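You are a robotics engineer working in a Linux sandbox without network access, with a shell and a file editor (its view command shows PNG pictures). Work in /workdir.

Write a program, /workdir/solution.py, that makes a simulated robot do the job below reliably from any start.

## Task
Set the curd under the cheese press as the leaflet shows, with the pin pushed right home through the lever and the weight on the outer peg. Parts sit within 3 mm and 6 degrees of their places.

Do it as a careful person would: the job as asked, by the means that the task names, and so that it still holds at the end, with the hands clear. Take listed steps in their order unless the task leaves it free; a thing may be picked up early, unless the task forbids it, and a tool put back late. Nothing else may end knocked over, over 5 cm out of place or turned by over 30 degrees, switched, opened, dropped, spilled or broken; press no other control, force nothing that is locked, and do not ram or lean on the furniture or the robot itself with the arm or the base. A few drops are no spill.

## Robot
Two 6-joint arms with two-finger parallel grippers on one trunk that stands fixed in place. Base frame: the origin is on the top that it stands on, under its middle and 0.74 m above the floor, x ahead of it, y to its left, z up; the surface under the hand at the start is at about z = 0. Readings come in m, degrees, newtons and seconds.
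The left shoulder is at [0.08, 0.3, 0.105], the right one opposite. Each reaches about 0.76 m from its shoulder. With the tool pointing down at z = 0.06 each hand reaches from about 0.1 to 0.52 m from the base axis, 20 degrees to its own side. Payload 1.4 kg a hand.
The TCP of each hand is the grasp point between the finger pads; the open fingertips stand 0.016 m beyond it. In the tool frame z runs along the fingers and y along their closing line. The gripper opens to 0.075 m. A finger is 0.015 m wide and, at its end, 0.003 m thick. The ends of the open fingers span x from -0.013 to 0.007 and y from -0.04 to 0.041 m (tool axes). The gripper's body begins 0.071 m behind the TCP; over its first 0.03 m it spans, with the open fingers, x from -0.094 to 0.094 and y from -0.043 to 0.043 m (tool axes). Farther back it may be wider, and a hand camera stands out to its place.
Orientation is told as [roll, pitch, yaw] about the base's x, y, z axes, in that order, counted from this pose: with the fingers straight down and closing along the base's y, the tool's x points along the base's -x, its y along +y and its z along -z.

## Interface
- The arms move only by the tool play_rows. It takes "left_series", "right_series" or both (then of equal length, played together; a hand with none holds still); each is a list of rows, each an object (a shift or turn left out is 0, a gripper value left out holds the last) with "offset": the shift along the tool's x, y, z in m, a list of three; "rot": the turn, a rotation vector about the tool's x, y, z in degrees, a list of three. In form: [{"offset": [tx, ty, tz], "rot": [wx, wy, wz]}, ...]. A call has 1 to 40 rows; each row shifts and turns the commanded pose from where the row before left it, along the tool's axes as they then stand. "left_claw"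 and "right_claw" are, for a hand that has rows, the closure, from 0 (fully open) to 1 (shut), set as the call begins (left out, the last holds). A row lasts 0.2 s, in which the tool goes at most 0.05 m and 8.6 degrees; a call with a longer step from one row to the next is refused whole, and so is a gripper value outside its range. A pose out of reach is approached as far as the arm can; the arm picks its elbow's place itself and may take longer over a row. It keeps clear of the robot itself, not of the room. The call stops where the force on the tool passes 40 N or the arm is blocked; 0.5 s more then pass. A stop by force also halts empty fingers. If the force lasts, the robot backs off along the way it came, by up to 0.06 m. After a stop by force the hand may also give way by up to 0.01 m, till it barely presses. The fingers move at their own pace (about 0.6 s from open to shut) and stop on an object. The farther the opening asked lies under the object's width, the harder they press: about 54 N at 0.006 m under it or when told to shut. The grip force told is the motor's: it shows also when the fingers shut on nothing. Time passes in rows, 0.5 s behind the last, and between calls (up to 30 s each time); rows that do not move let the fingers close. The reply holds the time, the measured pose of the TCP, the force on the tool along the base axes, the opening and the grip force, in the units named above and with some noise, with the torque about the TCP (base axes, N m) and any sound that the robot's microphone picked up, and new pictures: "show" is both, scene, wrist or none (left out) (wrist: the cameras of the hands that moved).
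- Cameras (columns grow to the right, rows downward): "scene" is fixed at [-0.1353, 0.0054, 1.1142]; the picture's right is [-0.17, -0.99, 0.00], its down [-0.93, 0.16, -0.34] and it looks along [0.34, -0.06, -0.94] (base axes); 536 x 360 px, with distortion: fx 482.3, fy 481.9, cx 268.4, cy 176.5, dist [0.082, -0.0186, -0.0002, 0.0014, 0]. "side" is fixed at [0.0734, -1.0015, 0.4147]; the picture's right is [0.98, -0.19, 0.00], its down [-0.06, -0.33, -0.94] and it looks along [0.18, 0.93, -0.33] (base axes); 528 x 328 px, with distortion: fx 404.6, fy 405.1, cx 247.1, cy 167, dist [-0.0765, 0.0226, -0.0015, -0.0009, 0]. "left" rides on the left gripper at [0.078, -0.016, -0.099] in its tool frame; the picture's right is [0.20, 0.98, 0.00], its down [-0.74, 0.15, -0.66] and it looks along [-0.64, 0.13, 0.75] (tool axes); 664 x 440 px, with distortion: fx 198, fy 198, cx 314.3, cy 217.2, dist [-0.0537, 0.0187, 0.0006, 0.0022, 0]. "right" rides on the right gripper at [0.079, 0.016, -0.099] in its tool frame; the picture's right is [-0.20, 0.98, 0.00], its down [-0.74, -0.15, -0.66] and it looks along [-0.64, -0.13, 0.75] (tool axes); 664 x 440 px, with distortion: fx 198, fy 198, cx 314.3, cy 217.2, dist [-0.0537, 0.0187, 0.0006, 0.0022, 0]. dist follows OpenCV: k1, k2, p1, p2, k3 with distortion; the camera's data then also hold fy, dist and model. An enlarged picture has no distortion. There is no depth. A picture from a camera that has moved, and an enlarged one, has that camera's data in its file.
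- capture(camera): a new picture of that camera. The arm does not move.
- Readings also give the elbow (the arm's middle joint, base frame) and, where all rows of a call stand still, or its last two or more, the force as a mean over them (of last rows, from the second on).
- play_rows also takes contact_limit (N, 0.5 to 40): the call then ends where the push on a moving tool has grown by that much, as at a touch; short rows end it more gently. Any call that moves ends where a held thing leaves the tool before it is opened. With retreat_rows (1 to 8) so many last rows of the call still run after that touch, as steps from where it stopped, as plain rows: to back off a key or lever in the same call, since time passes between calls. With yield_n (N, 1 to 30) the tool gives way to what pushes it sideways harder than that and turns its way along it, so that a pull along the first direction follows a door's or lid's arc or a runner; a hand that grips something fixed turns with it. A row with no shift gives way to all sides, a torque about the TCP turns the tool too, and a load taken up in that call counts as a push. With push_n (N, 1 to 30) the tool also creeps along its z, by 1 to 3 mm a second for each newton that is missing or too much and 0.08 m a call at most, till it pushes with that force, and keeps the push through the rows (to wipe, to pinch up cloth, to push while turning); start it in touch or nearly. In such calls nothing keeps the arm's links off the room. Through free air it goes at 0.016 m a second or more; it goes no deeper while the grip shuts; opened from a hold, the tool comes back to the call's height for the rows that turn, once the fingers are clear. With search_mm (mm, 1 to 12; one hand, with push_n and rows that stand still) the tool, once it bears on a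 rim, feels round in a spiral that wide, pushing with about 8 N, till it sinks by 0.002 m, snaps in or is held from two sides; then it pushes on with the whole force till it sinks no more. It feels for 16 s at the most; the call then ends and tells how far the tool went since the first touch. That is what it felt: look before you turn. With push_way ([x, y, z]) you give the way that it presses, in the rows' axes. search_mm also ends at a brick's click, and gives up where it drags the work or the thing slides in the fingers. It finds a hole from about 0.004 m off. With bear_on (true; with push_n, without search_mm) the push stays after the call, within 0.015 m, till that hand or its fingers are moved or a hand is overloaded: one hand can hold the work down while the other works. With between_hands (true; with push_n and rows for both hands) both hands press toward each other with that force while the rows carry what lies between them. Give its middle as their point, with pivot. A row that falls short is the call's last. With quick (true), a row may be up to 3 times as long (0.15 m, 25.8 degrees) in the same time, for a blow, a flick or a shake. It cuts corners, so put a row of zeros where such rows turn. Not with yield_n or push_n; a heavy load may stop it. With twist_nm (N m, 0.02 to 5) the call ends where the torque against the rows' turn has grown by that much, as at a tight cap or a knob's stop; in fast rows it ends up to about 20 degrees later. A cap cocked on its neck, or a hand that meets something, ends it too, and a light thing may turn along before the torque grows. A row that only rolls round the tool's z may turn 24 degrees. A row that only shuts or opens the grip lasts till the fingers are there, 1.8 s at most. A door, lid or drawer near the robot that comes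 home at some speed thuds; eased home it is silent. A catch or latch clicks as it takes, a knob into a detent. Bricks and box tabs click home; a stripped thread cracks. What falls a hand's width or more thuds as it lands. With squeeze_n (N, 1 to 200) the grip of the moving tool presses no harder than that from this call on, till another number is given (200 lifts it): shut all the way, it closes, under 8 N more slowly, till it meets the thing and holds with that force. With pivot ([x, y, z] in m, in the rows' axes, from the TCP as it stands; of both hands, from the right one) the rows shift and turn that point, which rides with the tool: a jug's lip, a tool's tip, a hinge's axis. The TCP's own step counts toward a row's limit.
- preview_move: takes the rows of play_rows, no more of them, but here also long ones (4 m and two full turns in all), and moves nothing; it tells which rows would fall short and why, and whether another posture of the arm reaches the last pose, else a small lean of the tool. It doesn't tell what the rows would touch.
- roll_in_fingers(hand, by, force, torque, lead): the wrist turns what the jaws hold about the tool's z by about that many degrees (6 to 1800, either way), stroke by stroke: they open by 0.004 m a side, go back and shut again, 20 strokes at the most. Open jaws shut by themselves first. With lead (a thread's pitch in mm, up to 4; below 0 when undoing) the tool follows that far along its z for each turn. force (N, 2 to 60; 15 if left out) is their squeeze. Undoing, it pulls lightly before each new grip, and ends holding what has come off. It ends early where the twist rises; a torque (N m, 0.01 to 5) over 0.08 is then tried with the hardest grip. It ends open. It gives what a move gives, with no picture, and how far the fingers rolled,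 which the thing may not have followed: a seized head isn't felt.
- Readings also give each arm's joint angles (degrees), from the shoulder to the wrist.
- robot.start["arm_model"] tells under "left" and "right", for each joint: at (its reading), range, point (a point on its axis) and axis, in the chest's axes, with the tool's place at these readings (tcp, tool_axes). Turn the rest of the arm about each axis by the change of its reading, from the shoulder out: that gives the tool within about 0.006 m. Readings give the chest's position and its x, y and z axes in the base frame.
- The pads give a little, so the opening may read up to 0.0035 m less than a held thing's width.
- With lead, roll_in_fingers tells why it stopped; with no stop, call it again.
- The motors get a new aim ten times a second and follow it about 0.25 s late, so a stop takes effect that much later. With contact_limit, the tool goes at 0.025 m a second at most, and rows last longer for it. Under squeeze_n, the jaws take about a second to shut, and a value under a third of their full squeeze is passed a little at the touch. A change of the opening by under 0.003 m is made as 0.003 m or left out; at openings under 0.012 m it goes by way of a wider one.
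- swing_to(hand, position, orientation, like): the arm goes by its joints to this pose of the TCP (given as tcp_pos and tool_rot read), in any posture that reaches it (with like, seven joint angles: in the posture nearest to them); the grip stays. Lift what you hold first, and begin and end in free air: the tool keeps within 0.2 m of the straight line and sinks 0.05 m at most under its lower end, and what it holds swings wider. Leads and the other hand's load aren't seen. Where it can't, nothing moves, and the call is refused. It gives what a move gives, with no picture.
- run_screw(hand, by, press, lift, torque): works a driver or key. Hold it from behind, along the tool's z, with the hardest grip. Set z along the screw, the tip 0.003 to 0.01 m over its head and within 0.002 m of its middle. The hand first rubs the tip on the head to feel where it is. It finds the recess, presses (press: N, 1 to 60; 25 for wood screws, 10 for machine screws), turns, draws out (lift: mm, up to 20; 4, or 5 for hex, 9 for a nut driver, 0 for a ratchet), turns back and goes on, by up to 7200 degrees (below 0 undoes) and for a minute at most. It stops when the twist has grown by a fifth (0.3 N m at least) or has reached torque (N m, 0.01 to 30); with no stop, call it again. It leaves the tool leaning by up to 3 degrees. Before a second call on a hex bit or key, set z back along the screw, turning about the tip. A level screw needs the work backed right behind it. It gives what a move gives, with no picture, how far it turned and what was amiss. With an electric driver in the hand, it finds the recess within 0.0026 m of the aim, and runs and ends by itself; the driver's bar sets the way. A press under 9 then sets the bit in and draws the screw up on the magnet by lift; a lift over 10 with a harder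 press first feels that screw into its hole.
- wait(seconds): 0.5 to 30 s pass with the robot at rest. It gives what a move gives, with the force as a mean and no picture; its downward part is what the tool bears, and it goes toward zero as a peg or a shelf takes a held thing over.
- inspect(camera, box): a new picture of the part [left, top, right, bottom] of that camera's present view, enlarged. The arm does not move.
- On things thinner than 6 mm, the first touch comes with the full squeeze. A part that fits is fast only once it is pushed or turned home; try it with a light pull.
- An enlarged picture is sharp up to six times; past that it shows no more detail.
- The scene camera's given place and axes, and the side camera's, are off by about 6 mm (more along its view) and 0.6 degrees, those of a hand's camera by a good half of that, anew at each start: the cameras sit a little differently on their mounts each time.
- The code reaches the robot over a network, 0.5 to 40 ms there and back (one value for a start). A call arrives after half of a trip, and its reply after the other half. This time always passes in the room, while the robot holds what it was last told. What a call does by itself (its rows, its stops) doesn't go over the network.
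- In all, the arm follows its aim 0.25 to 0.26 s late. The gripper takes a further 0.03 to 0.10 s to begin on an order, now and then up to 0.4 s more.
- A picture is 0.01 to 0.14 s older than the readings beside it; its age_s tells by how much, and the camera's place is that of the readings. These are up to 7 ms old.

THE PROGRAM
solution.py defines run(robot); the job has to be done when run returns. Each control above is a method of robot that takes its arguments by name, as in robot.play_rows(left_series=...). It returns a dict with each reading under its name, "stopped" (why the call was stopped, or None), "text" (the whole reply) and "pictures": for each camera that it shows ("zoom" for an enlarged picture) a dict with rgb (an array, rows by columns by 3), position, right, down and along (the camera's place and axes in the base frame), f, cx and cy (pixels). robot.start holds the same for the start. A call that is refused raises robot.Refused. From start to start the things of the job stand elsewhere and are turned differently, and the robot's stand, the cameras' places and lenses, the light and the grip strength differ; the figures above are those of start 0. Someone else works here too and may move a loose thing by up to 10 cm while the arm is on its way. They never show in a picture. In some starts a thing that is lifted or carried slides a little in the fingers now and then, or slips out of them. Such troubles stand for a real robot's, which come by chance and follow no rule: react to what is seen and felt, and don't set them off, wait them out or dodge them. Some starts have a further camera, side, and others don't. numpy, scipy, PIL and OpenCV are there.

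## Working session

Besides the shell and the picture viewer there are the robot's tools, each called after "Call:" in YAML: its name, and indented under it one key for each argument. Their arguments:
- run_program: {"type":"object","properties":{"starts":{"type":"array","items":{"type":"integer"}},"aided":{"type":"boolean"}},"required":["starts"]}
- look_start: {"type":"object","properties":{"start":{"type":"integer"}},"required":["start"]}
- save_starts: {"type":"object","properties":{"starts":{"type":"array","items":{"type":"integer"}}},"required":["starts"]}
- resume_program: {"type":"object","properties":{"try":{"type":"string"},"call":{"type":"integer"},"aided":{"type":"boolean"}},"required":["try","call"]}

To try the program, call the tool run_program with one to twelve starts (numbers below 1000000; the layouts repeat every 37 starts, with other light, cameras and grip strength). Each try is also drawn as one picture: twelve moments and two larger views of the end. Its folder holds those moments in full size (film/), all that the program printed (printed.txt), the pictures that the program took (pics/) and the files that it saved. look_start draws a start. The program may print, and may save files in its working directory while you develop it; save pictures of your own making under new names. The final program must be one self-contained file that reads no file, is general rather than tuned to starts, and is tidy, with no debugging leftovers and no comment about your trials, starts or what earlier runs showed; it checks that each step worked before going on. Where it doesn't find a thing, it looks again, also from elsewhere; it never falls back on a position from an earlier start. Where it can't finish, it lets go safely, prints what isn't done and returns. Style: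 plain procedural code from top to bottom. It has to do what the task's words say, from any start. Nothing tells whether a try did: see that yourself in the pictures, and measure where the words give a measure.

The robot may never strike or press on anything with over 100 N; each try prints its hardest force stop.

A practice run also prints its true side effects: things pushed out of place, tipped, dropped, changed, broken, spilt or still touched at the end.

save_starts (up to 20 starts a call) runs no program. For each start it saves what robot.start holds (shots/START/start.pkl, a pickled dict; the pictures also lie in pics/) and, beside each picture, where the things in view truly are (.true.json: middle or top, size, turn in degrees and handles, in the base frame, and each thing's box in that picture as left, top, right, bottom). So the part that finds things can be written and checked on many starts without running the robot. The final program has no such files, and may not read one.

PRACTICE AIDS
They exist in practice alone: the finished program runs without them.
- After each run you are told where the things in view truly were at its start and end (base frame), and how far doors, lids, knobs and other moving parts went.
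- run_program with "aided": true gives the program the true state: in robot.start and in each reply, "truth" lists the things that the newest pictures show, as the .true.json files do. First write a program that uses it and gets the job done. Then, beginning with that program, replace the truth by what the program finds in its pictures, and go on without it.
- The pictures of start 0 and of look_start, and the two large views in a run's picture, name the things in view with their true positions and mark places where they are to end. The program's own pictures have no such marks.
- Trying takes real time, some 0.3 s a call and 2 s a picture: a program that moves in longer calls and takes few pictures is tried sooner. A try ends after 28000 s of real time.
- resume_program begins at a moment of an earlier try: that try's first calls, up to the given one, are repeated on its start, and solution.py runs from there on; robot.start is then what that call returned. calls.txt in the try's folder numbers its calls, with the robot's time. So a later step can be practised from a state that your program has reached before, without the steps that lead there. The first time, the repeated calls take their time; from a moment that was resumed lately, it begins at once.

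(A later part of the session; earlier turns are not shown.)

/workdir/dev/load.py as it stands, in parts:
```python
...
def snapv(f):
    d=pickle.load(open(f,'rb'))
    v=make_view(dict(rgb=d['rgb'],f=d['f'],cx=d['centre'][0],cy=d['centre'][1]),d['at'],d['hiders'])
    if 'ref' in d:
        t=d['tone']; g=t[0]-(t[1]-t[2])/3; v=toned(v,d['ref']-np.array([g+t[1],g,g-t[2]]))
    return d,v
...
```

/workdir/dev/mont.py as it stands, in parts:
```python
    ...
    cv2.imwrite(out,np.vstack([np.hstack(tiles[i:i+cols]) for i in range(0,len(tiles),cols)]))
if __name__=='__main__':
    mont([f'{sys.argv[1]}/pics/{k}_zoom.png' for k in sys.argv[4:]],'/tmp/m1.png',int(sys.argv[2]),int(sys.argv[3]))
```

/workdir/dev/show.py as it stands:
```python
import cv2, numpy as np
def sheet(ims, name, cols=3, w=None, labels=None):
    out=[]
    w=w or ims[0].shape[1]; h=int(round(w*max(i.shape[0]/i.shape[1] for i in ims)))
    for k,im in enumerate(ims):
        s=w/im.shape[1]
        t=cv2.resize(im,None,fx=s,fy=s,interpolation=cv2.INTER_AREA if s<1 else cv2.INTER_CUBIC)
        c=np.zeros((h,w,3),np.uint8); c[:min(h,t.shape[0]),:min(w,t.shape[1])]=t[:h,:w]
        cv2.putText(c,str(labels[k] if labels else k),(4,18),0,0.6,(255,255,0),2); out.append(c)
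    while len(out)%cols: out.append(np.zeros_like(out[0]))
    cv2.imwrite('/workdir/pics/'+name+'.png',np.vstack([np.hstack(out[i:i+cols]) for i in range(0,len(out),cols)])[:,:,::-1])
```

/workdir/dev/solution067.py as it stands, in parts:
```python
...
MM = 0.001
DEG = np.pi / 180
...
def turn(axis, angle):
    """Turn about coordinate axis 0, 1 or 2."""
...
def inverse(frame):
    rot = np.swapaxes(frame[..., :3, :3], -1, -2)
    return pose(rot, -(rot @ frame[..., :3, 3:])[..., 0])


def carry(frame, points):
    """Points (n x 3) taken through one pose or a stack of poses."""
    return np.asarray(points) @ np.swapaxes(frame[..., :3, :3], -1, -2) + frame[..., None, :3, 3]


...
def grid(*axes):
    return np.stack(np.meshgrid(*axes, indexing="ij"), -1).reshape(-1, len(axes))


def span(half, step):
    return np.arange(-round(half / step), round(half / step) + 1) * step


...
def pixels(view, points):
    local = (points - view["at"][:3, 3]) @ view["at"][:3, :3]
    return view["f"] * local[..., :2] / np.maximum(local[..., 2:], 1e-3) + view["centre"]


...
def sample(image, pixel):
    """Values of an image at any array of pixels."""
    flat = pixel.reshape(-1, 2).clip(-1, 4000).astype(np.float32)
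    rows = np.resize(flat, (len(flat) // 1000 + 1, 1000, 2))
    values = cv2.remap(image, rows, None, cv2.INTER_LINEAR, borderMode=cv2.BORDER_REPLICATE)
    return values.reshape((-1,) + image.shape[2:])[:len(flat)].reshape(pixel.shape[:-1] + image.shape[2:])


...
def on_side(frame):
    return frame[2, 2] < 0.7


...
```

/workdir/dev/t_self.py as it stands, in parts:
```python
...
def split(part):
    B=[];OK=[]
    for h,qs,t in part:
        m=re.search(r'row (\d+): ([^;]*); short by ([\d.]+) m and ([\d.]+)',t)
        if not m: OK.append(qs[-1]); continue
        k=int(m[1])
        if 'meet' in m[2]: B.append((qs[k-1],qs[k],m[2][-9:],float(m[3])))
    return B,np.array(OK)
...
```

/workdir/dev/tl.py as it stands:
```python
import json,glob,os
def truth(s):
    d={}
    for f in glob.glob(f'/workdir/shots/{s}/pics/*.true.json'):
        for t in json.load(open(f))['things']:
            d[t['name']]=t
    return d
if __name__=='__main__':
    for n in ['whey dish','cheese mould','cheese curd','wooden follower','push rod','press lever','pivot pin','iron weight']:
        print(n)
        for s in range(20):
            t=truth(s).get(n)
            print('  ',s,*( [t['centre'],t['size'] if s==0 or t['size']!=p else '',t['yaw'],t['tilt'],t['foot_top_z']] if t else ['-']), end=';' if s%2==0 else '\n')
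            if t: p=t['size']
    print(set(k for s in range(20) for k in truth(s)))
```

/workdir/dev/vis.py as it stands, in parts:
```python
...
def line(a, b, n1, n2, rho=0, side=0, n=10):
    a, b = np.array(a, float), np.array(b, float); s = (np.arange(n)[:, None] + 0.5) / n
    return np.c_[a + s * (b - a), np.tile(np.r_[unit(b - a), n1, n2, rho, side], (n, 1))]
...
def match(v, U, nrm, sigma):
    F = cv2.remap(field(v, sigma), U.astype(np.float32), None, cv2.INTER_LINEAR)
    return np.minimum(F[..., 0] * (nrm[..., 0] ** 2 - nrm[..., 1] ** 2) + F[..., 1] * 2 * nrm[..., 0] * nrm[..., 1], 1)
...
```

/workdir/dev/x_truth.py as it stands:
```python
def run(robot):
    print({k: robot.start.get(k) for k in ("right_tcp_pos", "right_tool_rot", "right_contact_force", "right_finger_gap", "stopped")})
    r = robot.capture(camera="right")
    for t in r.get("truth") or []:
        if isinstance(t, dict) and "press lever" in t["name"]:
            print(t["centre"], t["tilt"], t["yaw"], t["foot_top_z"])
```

Call:
resume_program:
  try: "067_start302"
  call: 342
  aided: true

```text
start 302: the program ran to its end; ended at 472 s after 1 calls; force stops 0; side effects: cheese lever is still touched; picture: runs/070_start302/film.png
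truly, at the start (base frame, m): whey dish middle [0.449, 0.037, 0.011], turned -89.0 degrees; cheese mould middle [0.13, 0.085, 0.035], turned 124.0 degrees; cheese curd middle [0.357, 0.29, 0.031], turned -113.0 degrees; wooden follower middle [0.128, -0.117, 0.018], turned 20.0 degrees; push rod middle [0.498, -0.229, 0.022], turned 50.0 degrees; press lever middle [0.426, -0.384, 0.035], turned -87.0 degrees; pivot pin middle [0.271, -0.228, 0.01], turned 117.0 degrees; iron weight middle [0.258, -0.461, 0.023], turned -45.0 degrees; curd slate middle [0.377, 0.308, 0.004], turned -119.0 degrees; pin rest middle [0.35, -0.275, 0.014], turned -90.0 degrees; lever rest middle [0.442, -0.398, 0.007], turned -83.0 degrees; rod rest middle [0.255, -0.365, 0.01], turned -90.0 degrees; ripening cheese middle [0.65, -0.415, 0.034], turned -90.0 degrees; ripening cheese middle [0.65, -0.49, 0.034], turned -90.0 degrees; ripening slats middle [0.65, -0.49, 0.007], turned -90.0 degrees; leaflet middle [0.643, 0.052, 0.133], turned -88.0 degrees
truly, at the end (base frame, m): whey dish middle [0.3, -0.034, 0.031], turned -56.0 degrees; cheese mould middle [0.3, -0.035, 0.059], turned 107.0 degrees; cheese curd middle [0.3, -0.034, 0.048], turned -158.0 degrees; wooden follower middle [0.299, -0.035, 0.09], turned -10.0 degrees; push rod middle [0.299, -0.034, 0.116], turned 79.0 degrees; press lever middle [0.3, -0.052, 0.161], turned -90.0 degrees; pivot pin middle [0.24, -0.269, 0.01], turned 50.0 degrees; iron weight middle [0.258, -0.461, 0.023], turned -45.0 degrees; pin rest middle [0.35, -0.275, 0.014], turned -90.0 degrees; rod rest middle [0.255, -0.365, 0.01], turned -90.0 degrees; leaflet middle [0.643, 0.052, 0.133], turned -88.0 degrees; curd slate middle [0.377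, 0.308, 0.004], turned -119.0 degrees; lever rest middle [0.442, -0.398, 0.007], turned -83.0 degrees
{'right_tcp_pos': [0.296, -0.0351, 0.1653], 'right_tool_rot': [-2.4, -23.0, 89.4], 'right_contact_force': [-3.1, -4.7, -3.7], 'right_finger_gap': 0.0134, 'stopped': None}
[0.3, -0.052, 0.161] 0 -90.0 [0.14, 0.182]
```

```bash
cd /workdir; cp dev/solution067.py solution.py
```

```text
(no output)
```

```bash
cd /workdir; cp dev/x_truth.py solution.py
```

```text
(no output)
```

Call:
resume_program:
  try: "067_start302"
  call: 344
  aided: true

```text
start 302: the program ran to its end; ended at 473 s after 1 calls; force stops 0; side effects: none; picture: runs/071_start302/film.png
truly, at the start (base frame, m): whey dish middle [0.449, 0.037, 0.011], turned -89.0 degrees; cheese mould middle [0.13, 0.085, 0.035], turned 124.0 degrees; cheese curd middle [0.357, 0.29, 0.031], turned -113.0 degrees; wooden follower middle [0.128, -0.117, 0.018], turned 20.0 degrees; push rod middle [0.498, -0.229, 0.022], turned 50.0 degrees; press lever middle [0.426, -0.384, 0.035], turned -87.0 degrees; pivot pin middle [0.271, -0.228, 0.01], turned 117.0 degrees; iron weight middle [0.258, -0.461, 0.023], turned -45.0 degrees; curd slate middle [0.377, 0.308, 0.004], turned -119.0 degrees; pin rest middle [0.35, -0.275, 0.014], turned -90.0 degrees; lever rest middle [0.442, -0.398, 0.007], turned -83.0 degrees; rod rest middle [0.255, -0.365, 0.01], turned -90.0 degrees; ripening cheese middle [0.65, -0.415, 0.034], turned -90.0 degrees; ripening cheese middle [0.65, -0.49, 0.034], turned -90.0 degrees; ripening slats middle [0.65, -0.49, 0.007], turned -90.0 degrees; leaflet middle [0.643, 0.052, 0.133], turned -88.0 degrees
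truly, at the end (base frame, m): whey dish middle [0.3, -0.034, 0.031], turned -56.0 degrees; cheese mould middle [0.3, -0.035, 0.059], turned 107.0 degrees; wooden follower middle [0.299, -0.035, 0.09], turned -10.0 degrees; push rod middle [0.299, -0.035, 0.116], turned 79.0 degrees; press lever middle [0.3, -0.057, 0.158], turned -90.0 degrees; pivot pin middle [0.24, -0.269, 0.01], turned 50.0 degrees; iron weight middle [0.258, -0.461, 0.023], turned -45.0 degrees; pin rest middle [0.35, -0.275, 0.014], turned -90.0 degrees; rod rest middle [0.255, -0.365, 0.01], turned -90.0 degrees; leaflet middle [0.643, 0.052, 0.133], turned -88.0 degrees; curd slate middle [0.377, 0.308, 0.004], turned -119.0 degrees; lever rest middle [0.442, -0.398, 0.007], turned -83.0 degrees
{'right_tcp_pos': [0.2961, -0.0344, 0.1652], 'right_tool_rot': [-2.7, -22.9, 89.6], 'right_contact_force': [1.8, 1.7, 2.4], 'right_finger_gap': 0.0264, 'stopped': None}
[0.3, -0.057, 0.158] 0 -90.0 [0.137, 0.179]
```

Call:
resume_program:
  try: "067_start302"
  call: 346
  aided: true

```text
start 302: the program ran to its end; ended at 478 s after 1 calls; force stops 0; side effects: none; picture: runs/072_start302/film.png
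truly, at the start (base frame, m): whey dish middle [0.449, 0.037, 0.011], turned -89.0 degrees; cheese mould middle [0.13, 0.085, 0.035], turned 124.0 degrees; cheese curd middle [0.357, 0.29, 0.031], turned -113.0 degrees; wooden follower middle [0.128, -0.117, 0.018], turned 20.0 degrees; push rod middle [0.498, -0.229, 0.022], turned 50.0 degrees; press lever middle [0.426, -0.384, 0.035], turned -87.0 degrees; pivot pin middle [0.271, -0.228, 0.01], turned 117.0 degrees; iron weight middle [0.258, -0.461, 0.023], turned -45.0 degrees; curd slate middle [0.377, 0.308, 0.004], turned -119.0 degrees; pin rest middle [0.35, -0.275, 0.014], turned -90.0 degrees; lever rest middle [0.442, -0.398, 0.007], turned -83.0 degrees; rod rest middle [0.255, -0.365, 0.01], turned -90.0 degrees; ripening cheese middle [0.65, -0.415, 0.034], turned -90.0 degrees; ripening cheese middle [0.65, -0.49, 0.034], turned -90.0 degrees; ripening slats middle [0.65, -0.49, 0.007], turned -90.0 degrees; leaflet middle [0.643, 0.052, 0.133], turned -88.0 degrees
truly, at the end (base frame, m): whey dish middle [0.3, -0.034, 0.031], turned -56.0 degrees; cheese mould middle [0.3, -0.035, 0.059], turned 107.0 degrees; wooden follower middle [0.299, -0.035, 0.09], turned -10.0 degrees; push rod middle [0.299, -0.035, 0.116], turned 79.0 degrees; press lever middle [0.3, -0.057, 0.158], turned -90.0 degrees; pivot pin middle [0.24, -0.269, 0.01], turned 50.0 degrees; iron weight middle [0.258, -0.461, 0.023], turned -45.0 degrees; pin rest middle [0.35, -0.275, 0.014], turned -90.0 degrees; rod rest middle [0.255, -0.365, 0.01], turned -90.0 degrees
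{'right_tcp_pos': [0.2161, -0.0402, 0.2694], 'right_tool_rot': [-10.0, -43.9, 38.2], 'right_contact_force': [0.8, 2.4, 4.3], 'right_finger_gap': 0.0264, 'stopped': None}
[0.3, -0.057, 0.158] 0 -90.0 [0.137, 0.179]
```

```bash
cd /workdir; cp dev/solution067.py solution.py; ls runs/*/log.txt | wc -l; python - <<'E'
import glob,re,collections
rows=[]
for f in sorted(glob.glob('runs/0[3-6]*/log.txt')):
    L=open(f).read().split('\n'); true=None; ring=None
    for i,l in enumerate(L):
        m=re.match(r'TRUE (press lever|rod rest) \[(.*)\]',l)
        if m:
            v=[int(x) for x in m[2].split(',')]
            if m[1]=='rod rest': ring=ring or v[1]+330
            else: true=v
        if l.startswith('placed lever True') and true and ring is not None:
            v=[float(x) for x in l[l.index('[')+1:-1].split()]
            rows.append((f[5:17],true[1]-(ring-18),true[2]-158,v[0],v[1],v[2],float(l.split()[3])))
print(len(rows)); c=collections.defaultdict(list)
for r in rows: c[r[1]].append(r)
import numpy as np
for k in sorted(c):
    a=np.array([r[3] for r in c[k]]); print(k,len(a),a.mean().round(2),a.std().round(2),a.min(),a.max(),[r[0] for r in c[k]][:4] if len(a)<6 else '')
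E
```

```text
132
13
-1 1 0.7 0.0 0.7 0.7 ['066_start246']
0 5 -0.44 0.48 -1.1 0.1 ['065_start251', '066_start244', '066_start247', '066_start248']
1 7 -0.99 0.43 -1.5 -0.3 
```

```bash
cd /workdir; python - <<'E'
import glob,re,collections,numpy as np
rows=[]; blocked=[]; n=0
for f in sorted(glob.glob('runs/0*/log.txt')):
    L=open(f).read().split('\n'); true=None
    if not any(l.startswith('END') and 'weight' in l for l in L): continue
    n+=1
    ins=[l for l in L if l.startswith('inside pin')]
    if len(ins)>2: blocked.append((f[5:17],[l[11:] for l in ins][:6]))
    T=[[int(x) for x in re.match(r'TRUE press lever \[(.*)\]',l)[1].split(',')] for l in L if l.startswith('TRUE press lever')]
    if not T: continue
    ref=round((T[-1][1]-47)/50)*50+47; rel=None
    for l in L:
        m=re.match(r'TRUE press lever \[(.*)\]',l)
        if m: true=[int(x) for x in m[1].split(',')]
        if l.startswith('inside lever'): rel=true; ins=l
        if l.startswith('placed lever True') and rel:
            v=[float(x) for x in l[l.index('[')+1:-1].split()]
            rows.append((f[5:17],true[1]-ref,rel[1]-ref,rel[2]-158,v[0],v[1],v[2])); rel=None
print(n,len(rows)); c=collections.defaultdict(list)
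for r in rows: c[r[1]].append(r)
for k in sorted(c):
    a=np.array([r[4] for r in c[k]]); print(k,len(a),a.mean().round(2),a.std().round(2),a.min(),a.max(),collections.Counter((r[2],r[3]) for r in c[k]).most_common(8))
for b in blocked: print(b)
E
grep -n "def seat_error" -A10 src/*.py; sed -n '/^def play(/,/^def play_joints/p' src/e_motion.py src/d_arms.py
```

```text
90 9
-1 1 0.7 0.0 0.7 0.7 [((0, 3), 1)]
0 5 -0.44 0.48 -1.1 0.1 [((1, 3), 4), ((1, 2), 1)]
1 3 -1.3 0.22 -1.5 -1.0 [((1, 1), 2), ((1, 0), 1)]
('032_start44/', ['[5.8 1.  1.2]', '[0.4 0.7 0.6]', '[1.6 0.8 0.1]'])
('032_start48/', ['[5.5 1.1 1.6]', '[0.5 1.7 0.4]', '[3.9 1.2 1. ]'])
('033_start52/', ['[5.4 0.2 1.5]', '[1.4 0.8 0.3]', '[2.9 0.2 0.3]'])
('037_start113', ['[5.  0.9 0.3]', '[4.9 1.  1.1]', '[7.  0.6 1.8]', '[-0.6  1.3  0.2]', '[0.9 0.7 0.2]'])
('041_start68/', ['[7.7 2.6 0.6]', '[7.8 2.1 0.4]', '[8.7 2.3 2.5]', '[0.9 0.7 0.2]', '[2.1 0.8 0.1]'])
src/i_plan.py:103:def seat_error(name, seat, frame):
src/i_plan.py-104-    """How far a part stands out of its seat, how far it is beside it, and its tilt."""
src/i_plan.py-105-    local = inverse(seat) @ frame
src/i_plan.py-106-    tilt = np.linalg.norm(untwist(local)[3:]) if name == "lever" else np.arccos(min(local[2, 2], 1))
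src/i_plan.py-107-    return (frame[:3, 3] - seat[:3, 3]) @ way_out(name, seat), np.linalg.norm(local[:2, 3]), tilt
src/i_plan.py-108-
src/i_plan.py-109-
src/i_plan.py-110-def rate_routes(cell, arm, name, routes, able, gaps):
src/i_plan.py-111-    """How comfortable it is for the arm to pass through each route of tool poses (grips x spins); -inf if it cannot."""
src/i_plan.py-112-    scores = np.full(able.shape, -np.inf)
src/i_plan.py-113-    q = joints_for(arm, routes[able])
def play(cell, arm, tools, **options):
    """Take the tool through poses, given as the arm reads them. Tells why it stopped, if it did."""
    rows = rows_through(arm, tools)
    for batch in batches(len(rows), 40):
        reply = cell["robot"].play_rows(**{arm["hand"] + "_series": rows[batch]}, **options)
        note_readings(cell, reply)
        if reply["stopped"]:
            return reply["stopped"]
    return None


def robot_agrees(cell, arm, tool):
    """Ask the robot whether it would take the tool to this pose, or would keep it off its own body."""
    q = np.linspace(arm["q"], posture_for(arm, tool), 21)[1:]
    text = cell["robot"].preview_move(**{arm["hand"] + "_series": rows_through(arm, link_frames(arm["hand"], q)[-1])})["text"]
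    return "no clear posture" not in text or f"{len(q)} (" not in text


def play_joints(cell, arm, corners, pace=0.04, **options):
```

```bash
cd /workdir; grep -h "^placed lever True" runs/0*/log.txt | sed 's/.*\[ *//' | awk '{print $1+0}' | sort -n | awk '{a[NR]=$1} END{print NR, a[1], a[int(NR*.1)], a[int(NR*.5)], a[int(NR*.9)], a[NR-5], a[NR-4],a[NR-3],a[NR-2],a[NR-1],a[NR]}'; cat dev/prelude.py dev/load.py | head -40; grep -n "def make_view" -A16 src/c_vision.py; grep -n "def refit" -A16 src/*.py | cut -c1-190; grep -n "def tidy_pose" -A14 src/*.py | cut -c1-190; sed -n 207,209p src/b_shapes.py; sed -n 1,30p dev/sn.py
```

```text
61 -2.5 -1.5 -0.4 1 1.1 1.2 1.3 2.1 2.7 2.8
_resume=resume
def resume(robot):
    cell=_resume(robot); arm=cell['arms']['left']
    spot=shift((0.50,0.40,0))@turn(2,-90*DEG)@lying('lever',turn(0,88*DEG))[0]
    take(cell,arm,'lever',spot); set_down(cell,arm,spot)
    for posture in viewpoints(cell, arm, 'lever', cell["things"]['lever']):
        travel(cell, arm, posture); cell['things']['lever']=search_near(cell,arm,'lever',middle_of('lever',spot)*(1,1,0),0.2)[1]; look_again(cell,arm,'lever')
    say(np.round(middle_of('lever',cell['things']['lever'])*1000),Rotation.from_matrix(cell['things']['lever'][:3,:3]).as_euler('xyz',degrees=True).round())
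    cell['relays']=0; checkpoint(cell,'toward'); raise SystemExit
import glob, pickle, sys, time
for _f in sorted(glob.glob('/workdir/src/[a-y]_*.py')): exec(compile(open(_f).read(), _f, 'exec'))
say=print
from show import sheet
from tl import truth
np.set_printoptions(precision=2,suppress=True,linewidth=170)
def draw(v, shape, frame, others=[], scale=1, img=None, col=(0,255,0)):
    im = cv2.resize(v['rgb'], None, fx=scale, fy=scale, interpolation=cv2.INTER_CUBIC) if img is None else img
    _, u, n, w = outline(v, shape, frame, others)
    for a, b, s in zip(u, n, w):
        p = (a + 0.5) * scale - 0.5; t = np.array([b[1], -b[0]]) * 1.5
        cv2.line(im, tuple(np.round((p - t) * 8).astype(int)), tuple(np.round((p + t) * 8).astype(int)), col if s==1 else (0, 200, 255), 1, cv2.LINE_AA, 3)
    return im
def mask(v, solids, img=None):
    H,W=v['rgb'].shape[:2]; u=grid(np.arange(H),np.arange(W))[:,::-1]; r=rays_through(v,u); e=v['at'][:3,3]
    d=np.array([ray_depth(s,e,r) for s in solids]); m=np.where(np.isfinite(d.min(0)),d.argmin(0)+1,0).reshape(H,W)
    im=(v['rgb'] if img is None else img).copy(); b=(m!=np.roll(m,1,0))|(m!=np.roll(m,1,1)); im[b]=(0,255,0); return im
def start(s): return pickle.load(open(f'/workdir/shots/{s}/start.pkl','rb'))
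def snapv(f):
    d=pickle.load(open(f,'rb'))
    v=make_view(dict(rgb=d['rgb'],f=d['f'],cx=d['centre'][0],cy=d['centre'][1]),d['at'],d['hiders'])
    if 'ref' in d:
        t=d['tone']; g=t[0]-(t[1]-t[2])/3; v=toned(v,d['ref']-np.array([g+t[1],g,g-t[2]]))
    return d,v
def rundir(s,k=-1): return sorted(glob.glob(f'/workdir/runs/*_start{s}'))[k]
def snapim(f,scale=1):
    d,v=snapv(f); img=cv2.resize(v['rgb'],None,fx=scale,fy=scale,interpolation=cv2.INTER_CUBIC)
    for n,T in d['things'].items():
        if T is not None and n==d.get('name',n): draw(v,BODIES[n],T,thing_solids(d,[n]),scale=scale,img=img)
    return img
8:def make_view(picture, at, hiders):
9-    rgb, focal = picture["rgb"], picture["f"]
10-    if picture.get("dist") is not None:
11-        lens = [np.array([[focal, 0, picture["cx"]], [0, fy, picture["cy"]], [0, 0, 1]]) for fy in (picture.get("fy", focal), focal)]
12-        maps = cv2.initUndistortRectifyMap(lens[0], np.array(picture["dist"]), None, lens[1], rgb.shape[1::-1], cv2.CV_32FC1)
13-        rgb = cv2.remap(rgb, *maps, cv2.INTER_LINEAR, borderMode=cv2.BORDER_REPLICATE)
14-    return dict(rgb=rgb, log=np.log(rgb.astype(np.float32) + 12), f=focal, centre=np.array([picture["cx"], picture["cy"]]),
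15-                covered=np.pad(np.ones(np.subtract(rgb.shape[:2], 6), np.uint8), 3), at=at, hiders=hiders, cache={})
16-
17-
18-def pixels(view, points):
19-    local = (points - view["at"][:3, 3]) @ view["at"][:3, :3]
20-    return view["f"] * local[..., :2] / np.maximum(local[..., 2:], 1e-3) + view["centre"]
21-
22-
23-def rays_through(view, pixel):
24-    flat = (pixel - view["centre"]) / view["f"]
src/f_search.py:225:def refit(view, name, frame, others):
src/f_search.py-226-    """Fit a thing anew that is about where it was thought to be. Gives its merit, its pose and the share of its edges found."""
src/f_search.py-227-    shape, tilts = BODIES[name], span(1, 1) * 4 * MM / BODIES[name]["size"]
src/f_search.py-228-    turns = grid([0], span(6, 2) * DEG, span(4, 2) * DEG) if name == "lever" else grid(tilts, tilts, [0])
src/f_search.py-229-    turned = frame @ shift(shape["middle"]) @ twist(np.pad(turns, ((0, 0), (3, 0)))) @ shift(-shape["middle"])
src/f_search.py-230-    starts, fits = [frame], []
src/f_search.py-231-    for height in span(0.014, 0.007):
src/f_search.py-232-        frames = shift(grid(span(0.012, 0.002), span(0.012, 0.002), [height]))[:, None] @ turned
src/f_search.py-233-        above = carry(turned, shape["skin"])[..., 2].min(1) + height > -5 * MM
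src/f_search.py-234-        if above.any():
src/f_search.py-235-            scores = scan(view, shape, frame, frames[:, above].reshape(-1, 4, 4), others, 1.5 * MM).reshape(len(frames), -1)
src/f_search.py-236-            starts.append(frames[:, above].reshape(-1, 4, 4)[(scores - 0.2 * abs(turns[above]).sum(1)).argmax()])
src/f_search.py-237-    for start in starts:
src/f_search.py-238-        prior = start, spread_at(start, start @ shift(shape["middle"]), spread((4 * MM, 4 * MM, 3 * MM), 3 * DEG))
src/f_search.py-239-        fitted, _, share = fit_pose(shape, start, view, others, prior, (4, 3, 2, 1.5, 1, 0.7))
src/f_search.py-240-        fits.append((merit(view, name, fitted, others, share) * (1 if start is frame else 0.95), fitted, share))
src/f_search.py-241-    return max(fits, key=lambda fit: fit[0])
src/g_survey.py:51:def tidy_pose(name, frame):
src/g_survey.py-52-    """A turned part's pose with its y axis level, and quite upright if it nearly is."""
src/g_survey.py-53-    if name == "lever" or name not in ODD_LIES:
src/g_survey.py-54-        return frame
src/g_survey.py-55-    axis, middle = frame[:3, 2], BODIES[name]["middle"]
src/g_survey.py-56-    if abs(axis[2]) > np.cos(3 * DEG):
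src/g_survey.py-57-        axis = Z * np.sign(axis[2])
src/g_survey.py-58-    rot = turn(2, np.arctan2(axis[1], axis[0])) @ turn(1, np.arccos(axis[2]))
src/g_survey.py-59-    return shift(middle_of(name, frame)) @ rot @ shift(-middle)
src/g_survey.py-60-
src/g_survey.py-61-
src/g_survey.py-62-def find_press(cell, view):
src/g_survey.py-63-    """Find the press, and correct the scene camera so that the press stands level and the arms' feet are where they belong."""
src/g_survey.py-64-    worth, press = search(view, "press", USUAL_LIES["press"], table_places(0.008, half=0.65), [], 0.008)
src/g_survey.py-65-    if worth < 0.25:
    "mould": body([turned_edges([(27, 0), (30.1, 0), (30.1, 70), (28.6, 70), (27, 68.5), (27, 0), (30.1, 0)])],
                  [tube(30.1, 27, 0, 68.5, "grey"), tube(30.1, 28.6, 68.5, 70)]),
    "curd": body([turned_edges([(0, 0), (22.9, 0), (25.2, 3.2), (25.2, 44.8), (22.9, 48), (0, 48)], soft=(2, 3))],
from load import *
# sn.py start[:k] cols width pattern...
a=sys.argv[1].split(':'); d=rundir(a[0],int(a[1]) if len(a)>1 else -1); fs=[f for p in sys.argv[4:] for f in sorted(glob.glob(f'{d}/v*{p}*.pkl'))]
sheet([snapim(f) for f in fs],'a',cols=int(sys.argv[2]),w=int(sys.argv[3]),labels=[f.split('/')[-1][1:-4] for f in fs])
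```

```bash
cd /workdir; grep -l "^placed lever True.*\[ *2\.[0-9]" runs/0*/log.txt | while read f; do echo $f; grep "^placed lever True\|^inside pin" $f | cut -c1-80| head -4; done; cd dev; cat > t_ends.py <<'E'
from load import *
def views():
    for s in (244,245,247,249,250,251):
        for f in sorted(glob.glob(f'/workdir/runs/066_start{s}/v*_look_mould.pkl')):
            d,v=snapv(f); T=d['things']['mould']
            if on_side(T): yield s,f,d,v,T
def unroll(v,T,zs,an):
    P=np.stack(np.broadcast_arrays(30.1*MM*np.cos(an)[:,None],30.1*MM*np.sin(an)[:,None],zs[None]),-1)
    return sample(v['rgb'].astype(np.float32),pixels(v,carry(T,P.reshape(-1,3)))).reshape(len(an),len(zs),3)
if __name__=='__main__':
    tiles=[]
    for s,f,d,v,T in views():
        e=(inverse(T)@v['at'])[:3,3]; a0=np.arctan2(e[1],e[0])
        u=unroll(v,T,np.arange(-8,78,0.3)*MM,a0+np.arange(-60,60,1)*DEG).clip(0,255).astype(np.uint8).copy()
        for z in (0,70): cv2.line(u,(int((z+8)/0.3),0),(int((z+8)/0.3),12),(0,255,0))
        for z in (11.2,56.8): cv2.line(u,(int((z+8)/0.3),0),(int((z+8)/0.3),12),(255,0,0))
        cv2.putText(u,f'{s} {f.split("/")[-1][1:4]} z{e[2]*1000-35:.0f} r{np.hypot(*e[:2])*1000:.0f}',(3,116),0,0.45,(255,255,0)); tiles.append(u)
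    print(len(tiles)); tiles=tiles[:54]
    while len(tiles)%6: tiles.append(tiles[0]*0)
    cv2.imwrite('/tmp/m1.png',np.vstack([np.hstack(tiles[i:i+6]) for i in range(0,len(tiles),6)])[...,::-1])
E
python t_ends.py
```

```text
runs/036_start89/log.txt
placed lever True 0.71 [ 2.8  1.3 -1.9  0.6 -0.4 -0.7]
placed lever True 0.79 [ 2.7  2.6 -3.5  0.2 -1.  -1.1]
inside pin [1.  0.7 0.2]
inside pin [0.5 0.6 2. ]
runs/037_start93/log.txt
placed lever True 0.68 [ 2.1  0.6 -1.2  0.4 -0.5 -0.8]
inside pin [0.6 1.6 0.1]
inside pin [1.5 1.9 0.2]
84
```

View /tmp/m1.png

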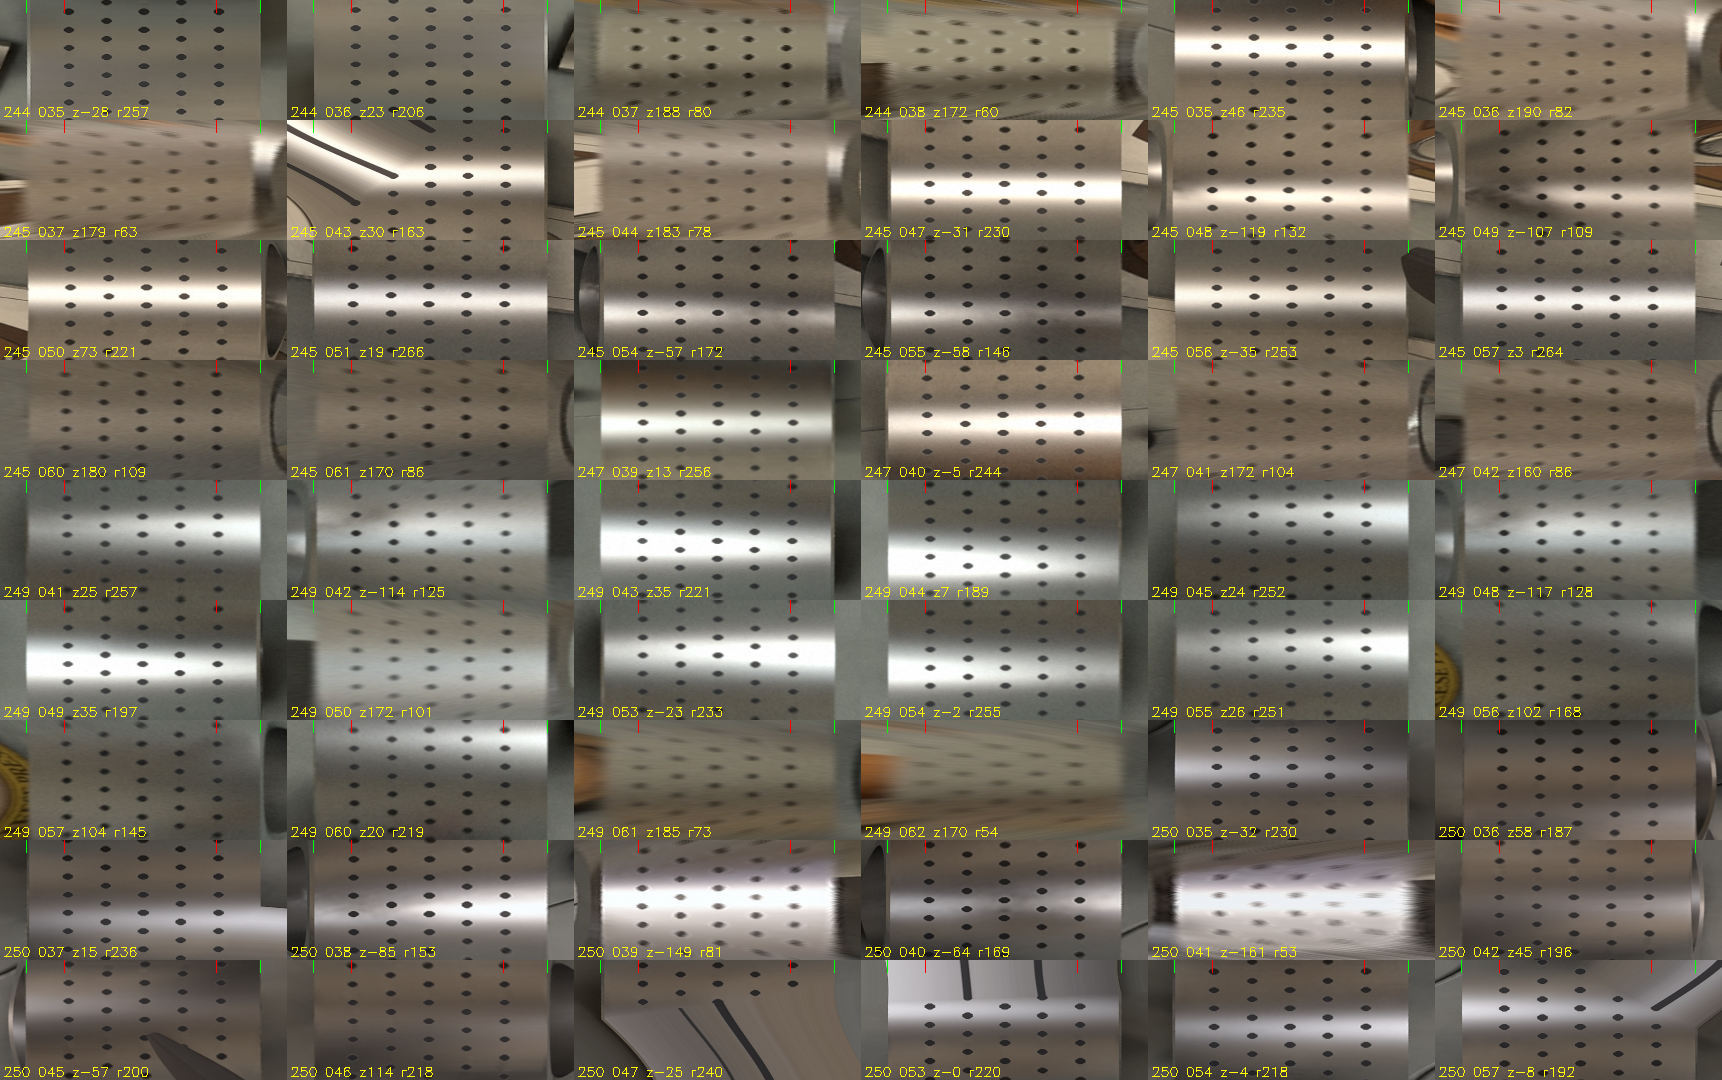

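```bash
cd /workdir/dev; cat > t_ends2.py <<'E'
from t_ends import *
def centre(v,T):
    e=(inverse(T)@v['at'])[:3,3]; a0=np.arctan2(e[1],e[0]); zs=np.arange(-6,76,0.1)
    u=np.log(unroll(v,T,zs*MM,a0+np.arange(-35,35,1)*DEG).mean(-1)+12)
    p=abs(u-uniform_filter1d(u,21,axis=0)).mean(0); sh=np.arange(-3,3,0.05)
    sc=[np.interp((35+s+11.3*np.arange(-2,3))[:,None]+np.arange(-1,1.01,0.2),zs,p).mean() for s in sh]
    return sh[np.argmax(sc)],e
ims=[]
for s in (244,245,247,249):
    out=[]
    for f in sorted(glob.glob(f'/workdir/runs/066_start{s}/v*_mould.pkl')):
        k=f.split('/')[-1][1:-10]
        if 'grip' in k or 'search' in k: continue
        d,v=snapv(f); T=d['things'].get('mould')
        if T is None: continue
        c,e=centre(v,T)
        if np.hypot(*e[:2])>0.09 and (abs(e[2]-0.035)<0.08 or not on_side(T)): out.append(f"{k}{'' if not on_side(T) else '(%+.0f)'%np.degrees(np.arctan2(T[1,2],T[0,2]))}:{c:+.1f}")
        if k.endswith('host') and len([i for i in ims if i[0]==s])<1:
            p=pixels(v,carry(T,[[0,0,0.045]]))[0].astype(int); im=cv2.getRectSubPix(v['rgb'],(400,400),tuple(map(float,p))); ims.append((s,im))
    print(s,' '.join(out))
cv2.imwrite('/tmp/m1.png',np.hstack([i[1] for i in ims])[...,::-1])
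E
python t_ends2.py
```

```text
244 029_look:-0.7 030_look:-0.7 035_look(+14):+0.1 036_look(-166):-0.0 048_on:-0.6 054_host:-2.1 064_host:-2.4
245 029_look:-0.7 030_look:-0.7 035_look(+117):-0.2 043_look(+107):-0.2 047_look(-73):-0.1 050_look(+107):+0.8 051_look(-73):-0.6 052_wide(+107):+0.4 053_closer(+106):+0.5 054_look(-74):-0.0 055_look(-74):+0.1 056_look(+106):+0.1 057_look(-73):-0.4 058_wide(+106):+0.4 059_closer(+107):+0.1 069_on:-0.3 075_host:-0.5 085_host:-0.6
247 029_look:-0.7 030_look:-0.7 033_on:+0.1 035_on:-0.8 039_look(+81):+0.1 040_look(-100):-0.5 050_on:-0.4 056_host:-0.3 066_host:-0.0
249 029_look:-0.7 030_wide:-1.1 031_look:-0.8 032_look:-0.8 035_on:-0.0 037_on:-3.0 041_look(+155):-0.3 043_look(-25):-0.1 044_look(-26):+0.2 045_look(+155):-0.2 046_wide(+154):-0.5 047_closer(+155):-0.5 049_look(-25):-0.3 053_look(+155):+0.1 054_look(-25):+0.2 055_look(+154):-0.3 060_look(+160):-0.3 070_on:-0.3
```

View /tmp/m1.png

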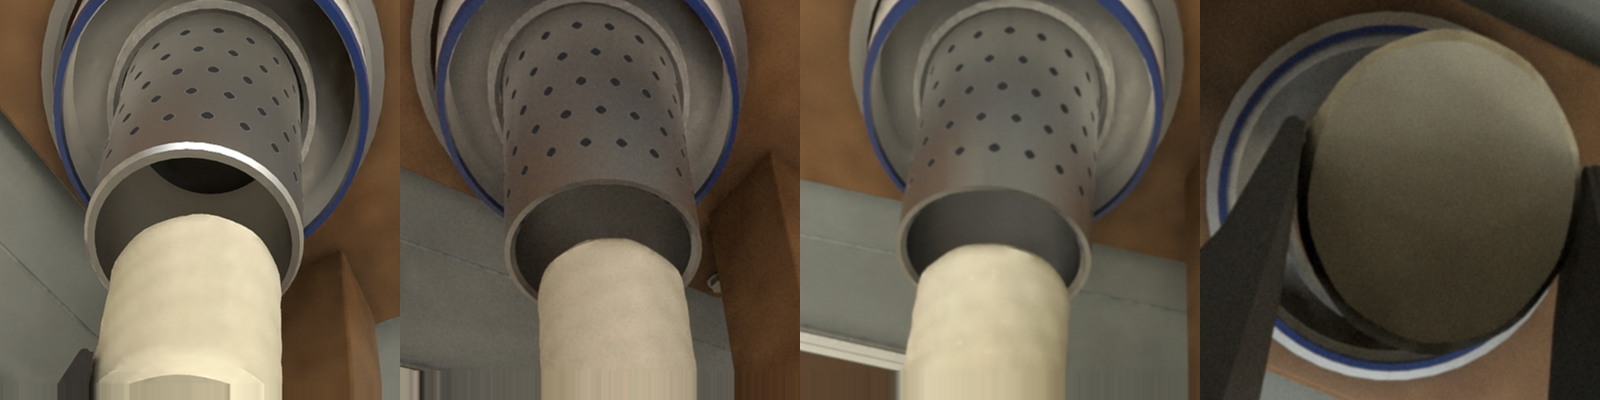

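```bash
cd /workdir/dev; cat > t_ends3.py <<'E'
from t_ends import *
def chamfer_below(view, frame):
    eye = (inverse(frame) @ view["at"])[:3, 3]
    spins = frame @ turn(2, np.arctan2(eye[1], eye[0]) + span(35, 1) * DEG)
    heights = span(42, 0.1)
    wall = sample(view["tone"], pixels(view, carry(spins, grid([30.1], [0], 35 + heights) * MM)))[..., 0]
    holes = abs(wall - uniform_filter1d(wall, 21, axis=0)).mean(0)
    steps = np.median(abs(np.gradient(wall, 0.1, axis=1)), axis=0)
    middle, scale = grid(span(2.5, 0.1), 1 + span(0.04, 0.004)).T[..., None]
    rows = grid(span(22.6, 11.3), span(1, 0.2)).sum(1)
    sc = np.interp(middle + scale * rows, heights, holes).mean(1); best = sc.argmax()
    g = np.interp(middle[best] + scale[best] * np.array([-35, -33.5, 33.5, 35]), heights, steps)
    return g, middle[best][0], scale[best][0], sc[best], np.interp(middle[best] + scale[best] * span(40, 0.1), heights, steps), eye
if __name__=='__main__':
  import matplotlib; matplotlib.use('Agg')
  ref={244:14,245:107,247:-100,249:155}; prof=[]
  for s,f,d,v,T in views():
    yaw=np.degrees(np.arctan2(T[1,2],T[0,2])); ref.setdefault(s,yaw); sign=np.sign(np.cos((yaw-ref[s])*DEG))
    g,m,k,sc,p,e=chamfer_below(v,T); sl=np.degrees(np.arctan2(e[2]-0.035,np.hypot(*e[:2])-0.03))
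    if sign<0: g=g[::-1]; p=p[::-1]; m=-m; sl=-sl
    if abs(sl)<50: print(s,f.split('/')[-1][1:4],f'{sl:4.0f}',g,f'{m:+.1f} {k:.3f} {sc:.2f}  {(g[1]-g[2])/(g[1]+g[2]+0.05):+.2f}')
    if s<250 and abs(sl)<30: prof.append(p/p.max())
  p=np.mean(prof,0); z=span(40,0.1); print(np.c_[z,p,p[::-1]][30:90:4].T)
E
sed -i '/import matplotlib/d' t_ends3.py; python t_ends3.py
```

```text
244 035   -7 [0.24 0.02 0.   0.25] +0.1 0.992 0.24  +0.16
244 036   -8 [0.48 0.01 0.01 0.26] -0.0 0.992 0.23  +0.03
245 035   13 [0.28 0.01 0.02 0.15] -0.2 0.992 0.29  -0.23
245 043   13 [0.02 0.03 0.02 0.61] -0.1 1.000 0.27  +0.03
245 047    9 [0.27 0.01 0.06 0.44] +0.1 0.992 0.28  -0.46
245 048   49 [0.17 0.03 0.02 0.05] +0.8 1.016 0.29  +0.01
245 050   21 [0.28 0.01 0.02 0.15] +0.8 1.004 0.28  -0.15
245 051   -5 [0.26 0.01 0.05 0.15] +0.6 1.004 0.28  -0.38
245 054   22 [0.18 0.01 0.02 0.11] -0.0 0.996 0.30  -0.07
245 055   27 [0.19 0.01 0.01 0.08] -0.1 0.996 0.28  -0.05
245 056   -9 [0.33 0.01 0.08 0.26] +0.1 0.996 0.27  -0.54
245 057   -1 [0.21 0.01 0.03 0.32] +0.4 1.000 0.29  -0.25
247 039   -3 [0.36 0.05 0.01 0.15] -0.1 0.992 0.24  +0.40
247 040   -1 [0.37 0.03 0.01 0.21] -0.5 1.004 0.27  +0.21
249 041    6 [0.26 0.08 0.01 0.3 ] -0.3 1.000 0.21  +0.52
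249 043  -10 [0.54 0.03 0.   0.33] +0.1 0.992 0.29  +0.27
249 044   -2 [0.27 0.03 0.   0.22] -0.1 0.992 0.25  +0.29
249 045    6 [0.11 0.03 0.01 0.2 ] -0.2 0.996 0.23  +0.31
249 049  -12 [0.23 0.02 0.01 0.44] +0.3 0.992 0.27  +0.21
249 053   -6 [0.49 0.05 0.   0.29] +0.1 0.992 0.24  +0.43
249 054    0 [0.42 0.05 0.01 0.28] -0.2 0.996 0.24  +0.43
249 055    7 [0.19 0.07 0.01 0.3 ] -0.3 1.000 0.22  +0.47
249 056   36 [0.1  0.06 0.01 0.08] -0.6 1.000 0.20  +0.39
249 057   42 [0.14 0.15 0.02 0.12] -0.5 1.000 0.21  +0.62
249 060    6 [0.14 0.02 0.01 0.17] -0.3 1.000 0.21  +0.13
250 035   -9 [0.57 0.01 0.01 0.23] +0.2 1.000 0.24  -0.10
250 036  -20 [0.12 0.   0.07 0.05] +0.4 1.000 0.27  -0.54
250 037   -4 [0.1  0.01 0.03 0.21] +0.2 1.000 0.27  -0.32
250 038   35 [0.27 0.01 0.01 0.04] +0.4 1.004 0.31  -0.09
250 040   25 [0.27 0.01 0.01 0.09] +0.1 1.000 0.31  -0.05
250 042  -15 [0.1  0.01 0.06 0.04] +1.4 0.992 0.20  -0.45
250 045  -18 [0.28 0.01 0.02 0.06] +0.3 1.008 0.20  -0.19
250 046  -31 [0.07 0.01 0.04 0.02] +0.6 1.004 0.18  -0.38
250 047    7 [0.01 0.01 0.03 0.44] -0.0 0.992 0.08  -0.25
250 053   -0 [0.4  0.01 0.02 0.55] +0.1 0.996 0.25  -0.21
250 054    1 [0.17 0.   0.01 0.45] +0.5 1.004 0.27  -0.11
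250 057   -3 [0.2  0.01 0.02 0.04] +0.5 1.008 0.28  -0.17
250 058    6 [0.15 0.01 0.01 0.01] +0.2 1.000 0.28  -0.07
251 039   13 [0.31 0.   0.03 0.37] -0.1 0.992 0.29  -0.36
251 040    2 [0.33 0.   0.04 0.63] +0.2 1.000 0.26  -0.41
251 041   -6 [0.29 0.01 0.02 0.42] +0.2 1.000 0.22  -0.17
251 042  -22 [0.13 0.01 0.02 0.05] +0.5 1.004 0.18  -0.06
251 043  -15 [0.03 0.   0.03 0.02] +1.4 0.988 0.19  -0.31
251 044    4 [0.31 0.01 0.02 0.77] -0.0 0.996 0.28  -0.11
251 045  -21 [0.13 0.01 0.01 0.06] +0.4 1.004 0.19  -0.11
251 046  -16 [0.05 0.01 0.03 0.02] +0.7 1.000 0.19  -0.21
251 047   -4 [0.17 0.01 0.02 0.77] +0.2 0.996 0.23  -0.13
251 048   -3 [0.09 0.02 0.02 0.47] +0.2 1.000 0.25  -0.05
251 051   -0 [0.25 0.01 0.03 0.66] +0.1 0.996 0.23  -0.26
251 052   -2 [0.27 0.01 0.01 0.62] +0.1 1.000 0.26  -0.02
251 053    0 [0.39 0.03 0.01 0.64] +0.1 0.996 0.26  +0.28
251 054    6 [0.41 0.   0.04 0.64] -0.1 0.996 0.28  -0.38
251 055  -21 [0.1  0.01 0.01 0.05] +0.5 1.004 0.19  -0.11
251 056  -18 [0.15 0.01 0.01 0.07] +0.4 1.004 0.19  -0.07
251 057    5 [0.24 0.01 0.02 0.74] -0.1 0.996 0.24  -0.21
251 058   -5 [0.16 0.01 0.01 0.59] +0.2 0.996 0.22  -0.09
251 059    1 [0.21 0.01 0.01 0.8 ] +0.1 0.996 0.24  -0.01
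251 060   -2 [0.18 0.01 0.02 0.63] +0.1 1.000 0.26  -0.03
251 063   -2 [0.27 0.01 0.01 0.56] +0.1 0.996 0.26  -0.10
251 064   -3 [0.26 0.01 0.01 0.64] +0.1 1.000 0.26  +0.06
251 065    1 [0.44 0.02 0.01 0.62] -0.0 0.996 0.26  +0.19
251 066  -20 [0.06 0.01 0.03 0.07] +0.5 1.000 0.18  -0.23
251 067  -22 [0.13 0.01 0.02 0.04] +0.5 1.004 0.18  -0.14
251 068  -18 [0.16 0.01 0.01 0.07] +0.4 1.004 0.19  -0.13
251 069    4 [0.31 0.01 0.01 0.72] -0.1 0.996 0.27  -0.03
251 070   18 [0.24 0.   0.01 0.05] -0.2 0.992 0.32  -0.12
251 071    2 [0.34 0.   0.03 0.14] +0.1 0.996 0.26  -0.29
[[-37.   -36.6  -36.2  -35.8  -35.4  -35.   -34.6  -34.2  -33.8  -33.4  -33.   -32.6  -32.2  -31.8  -31.4 ]
 [  0.05   0.05   0.09   0.33   0.64   0.57   0.39   0.3    0.14   0.05   0.03   0.02   0.02   0.02   0.02]
 [  0.04   0.04   0.11   0.39   0.68   0.53   0.37   0.35   0.14   0.03   0.02   0.02   0.02   0.02   0.01]]
```

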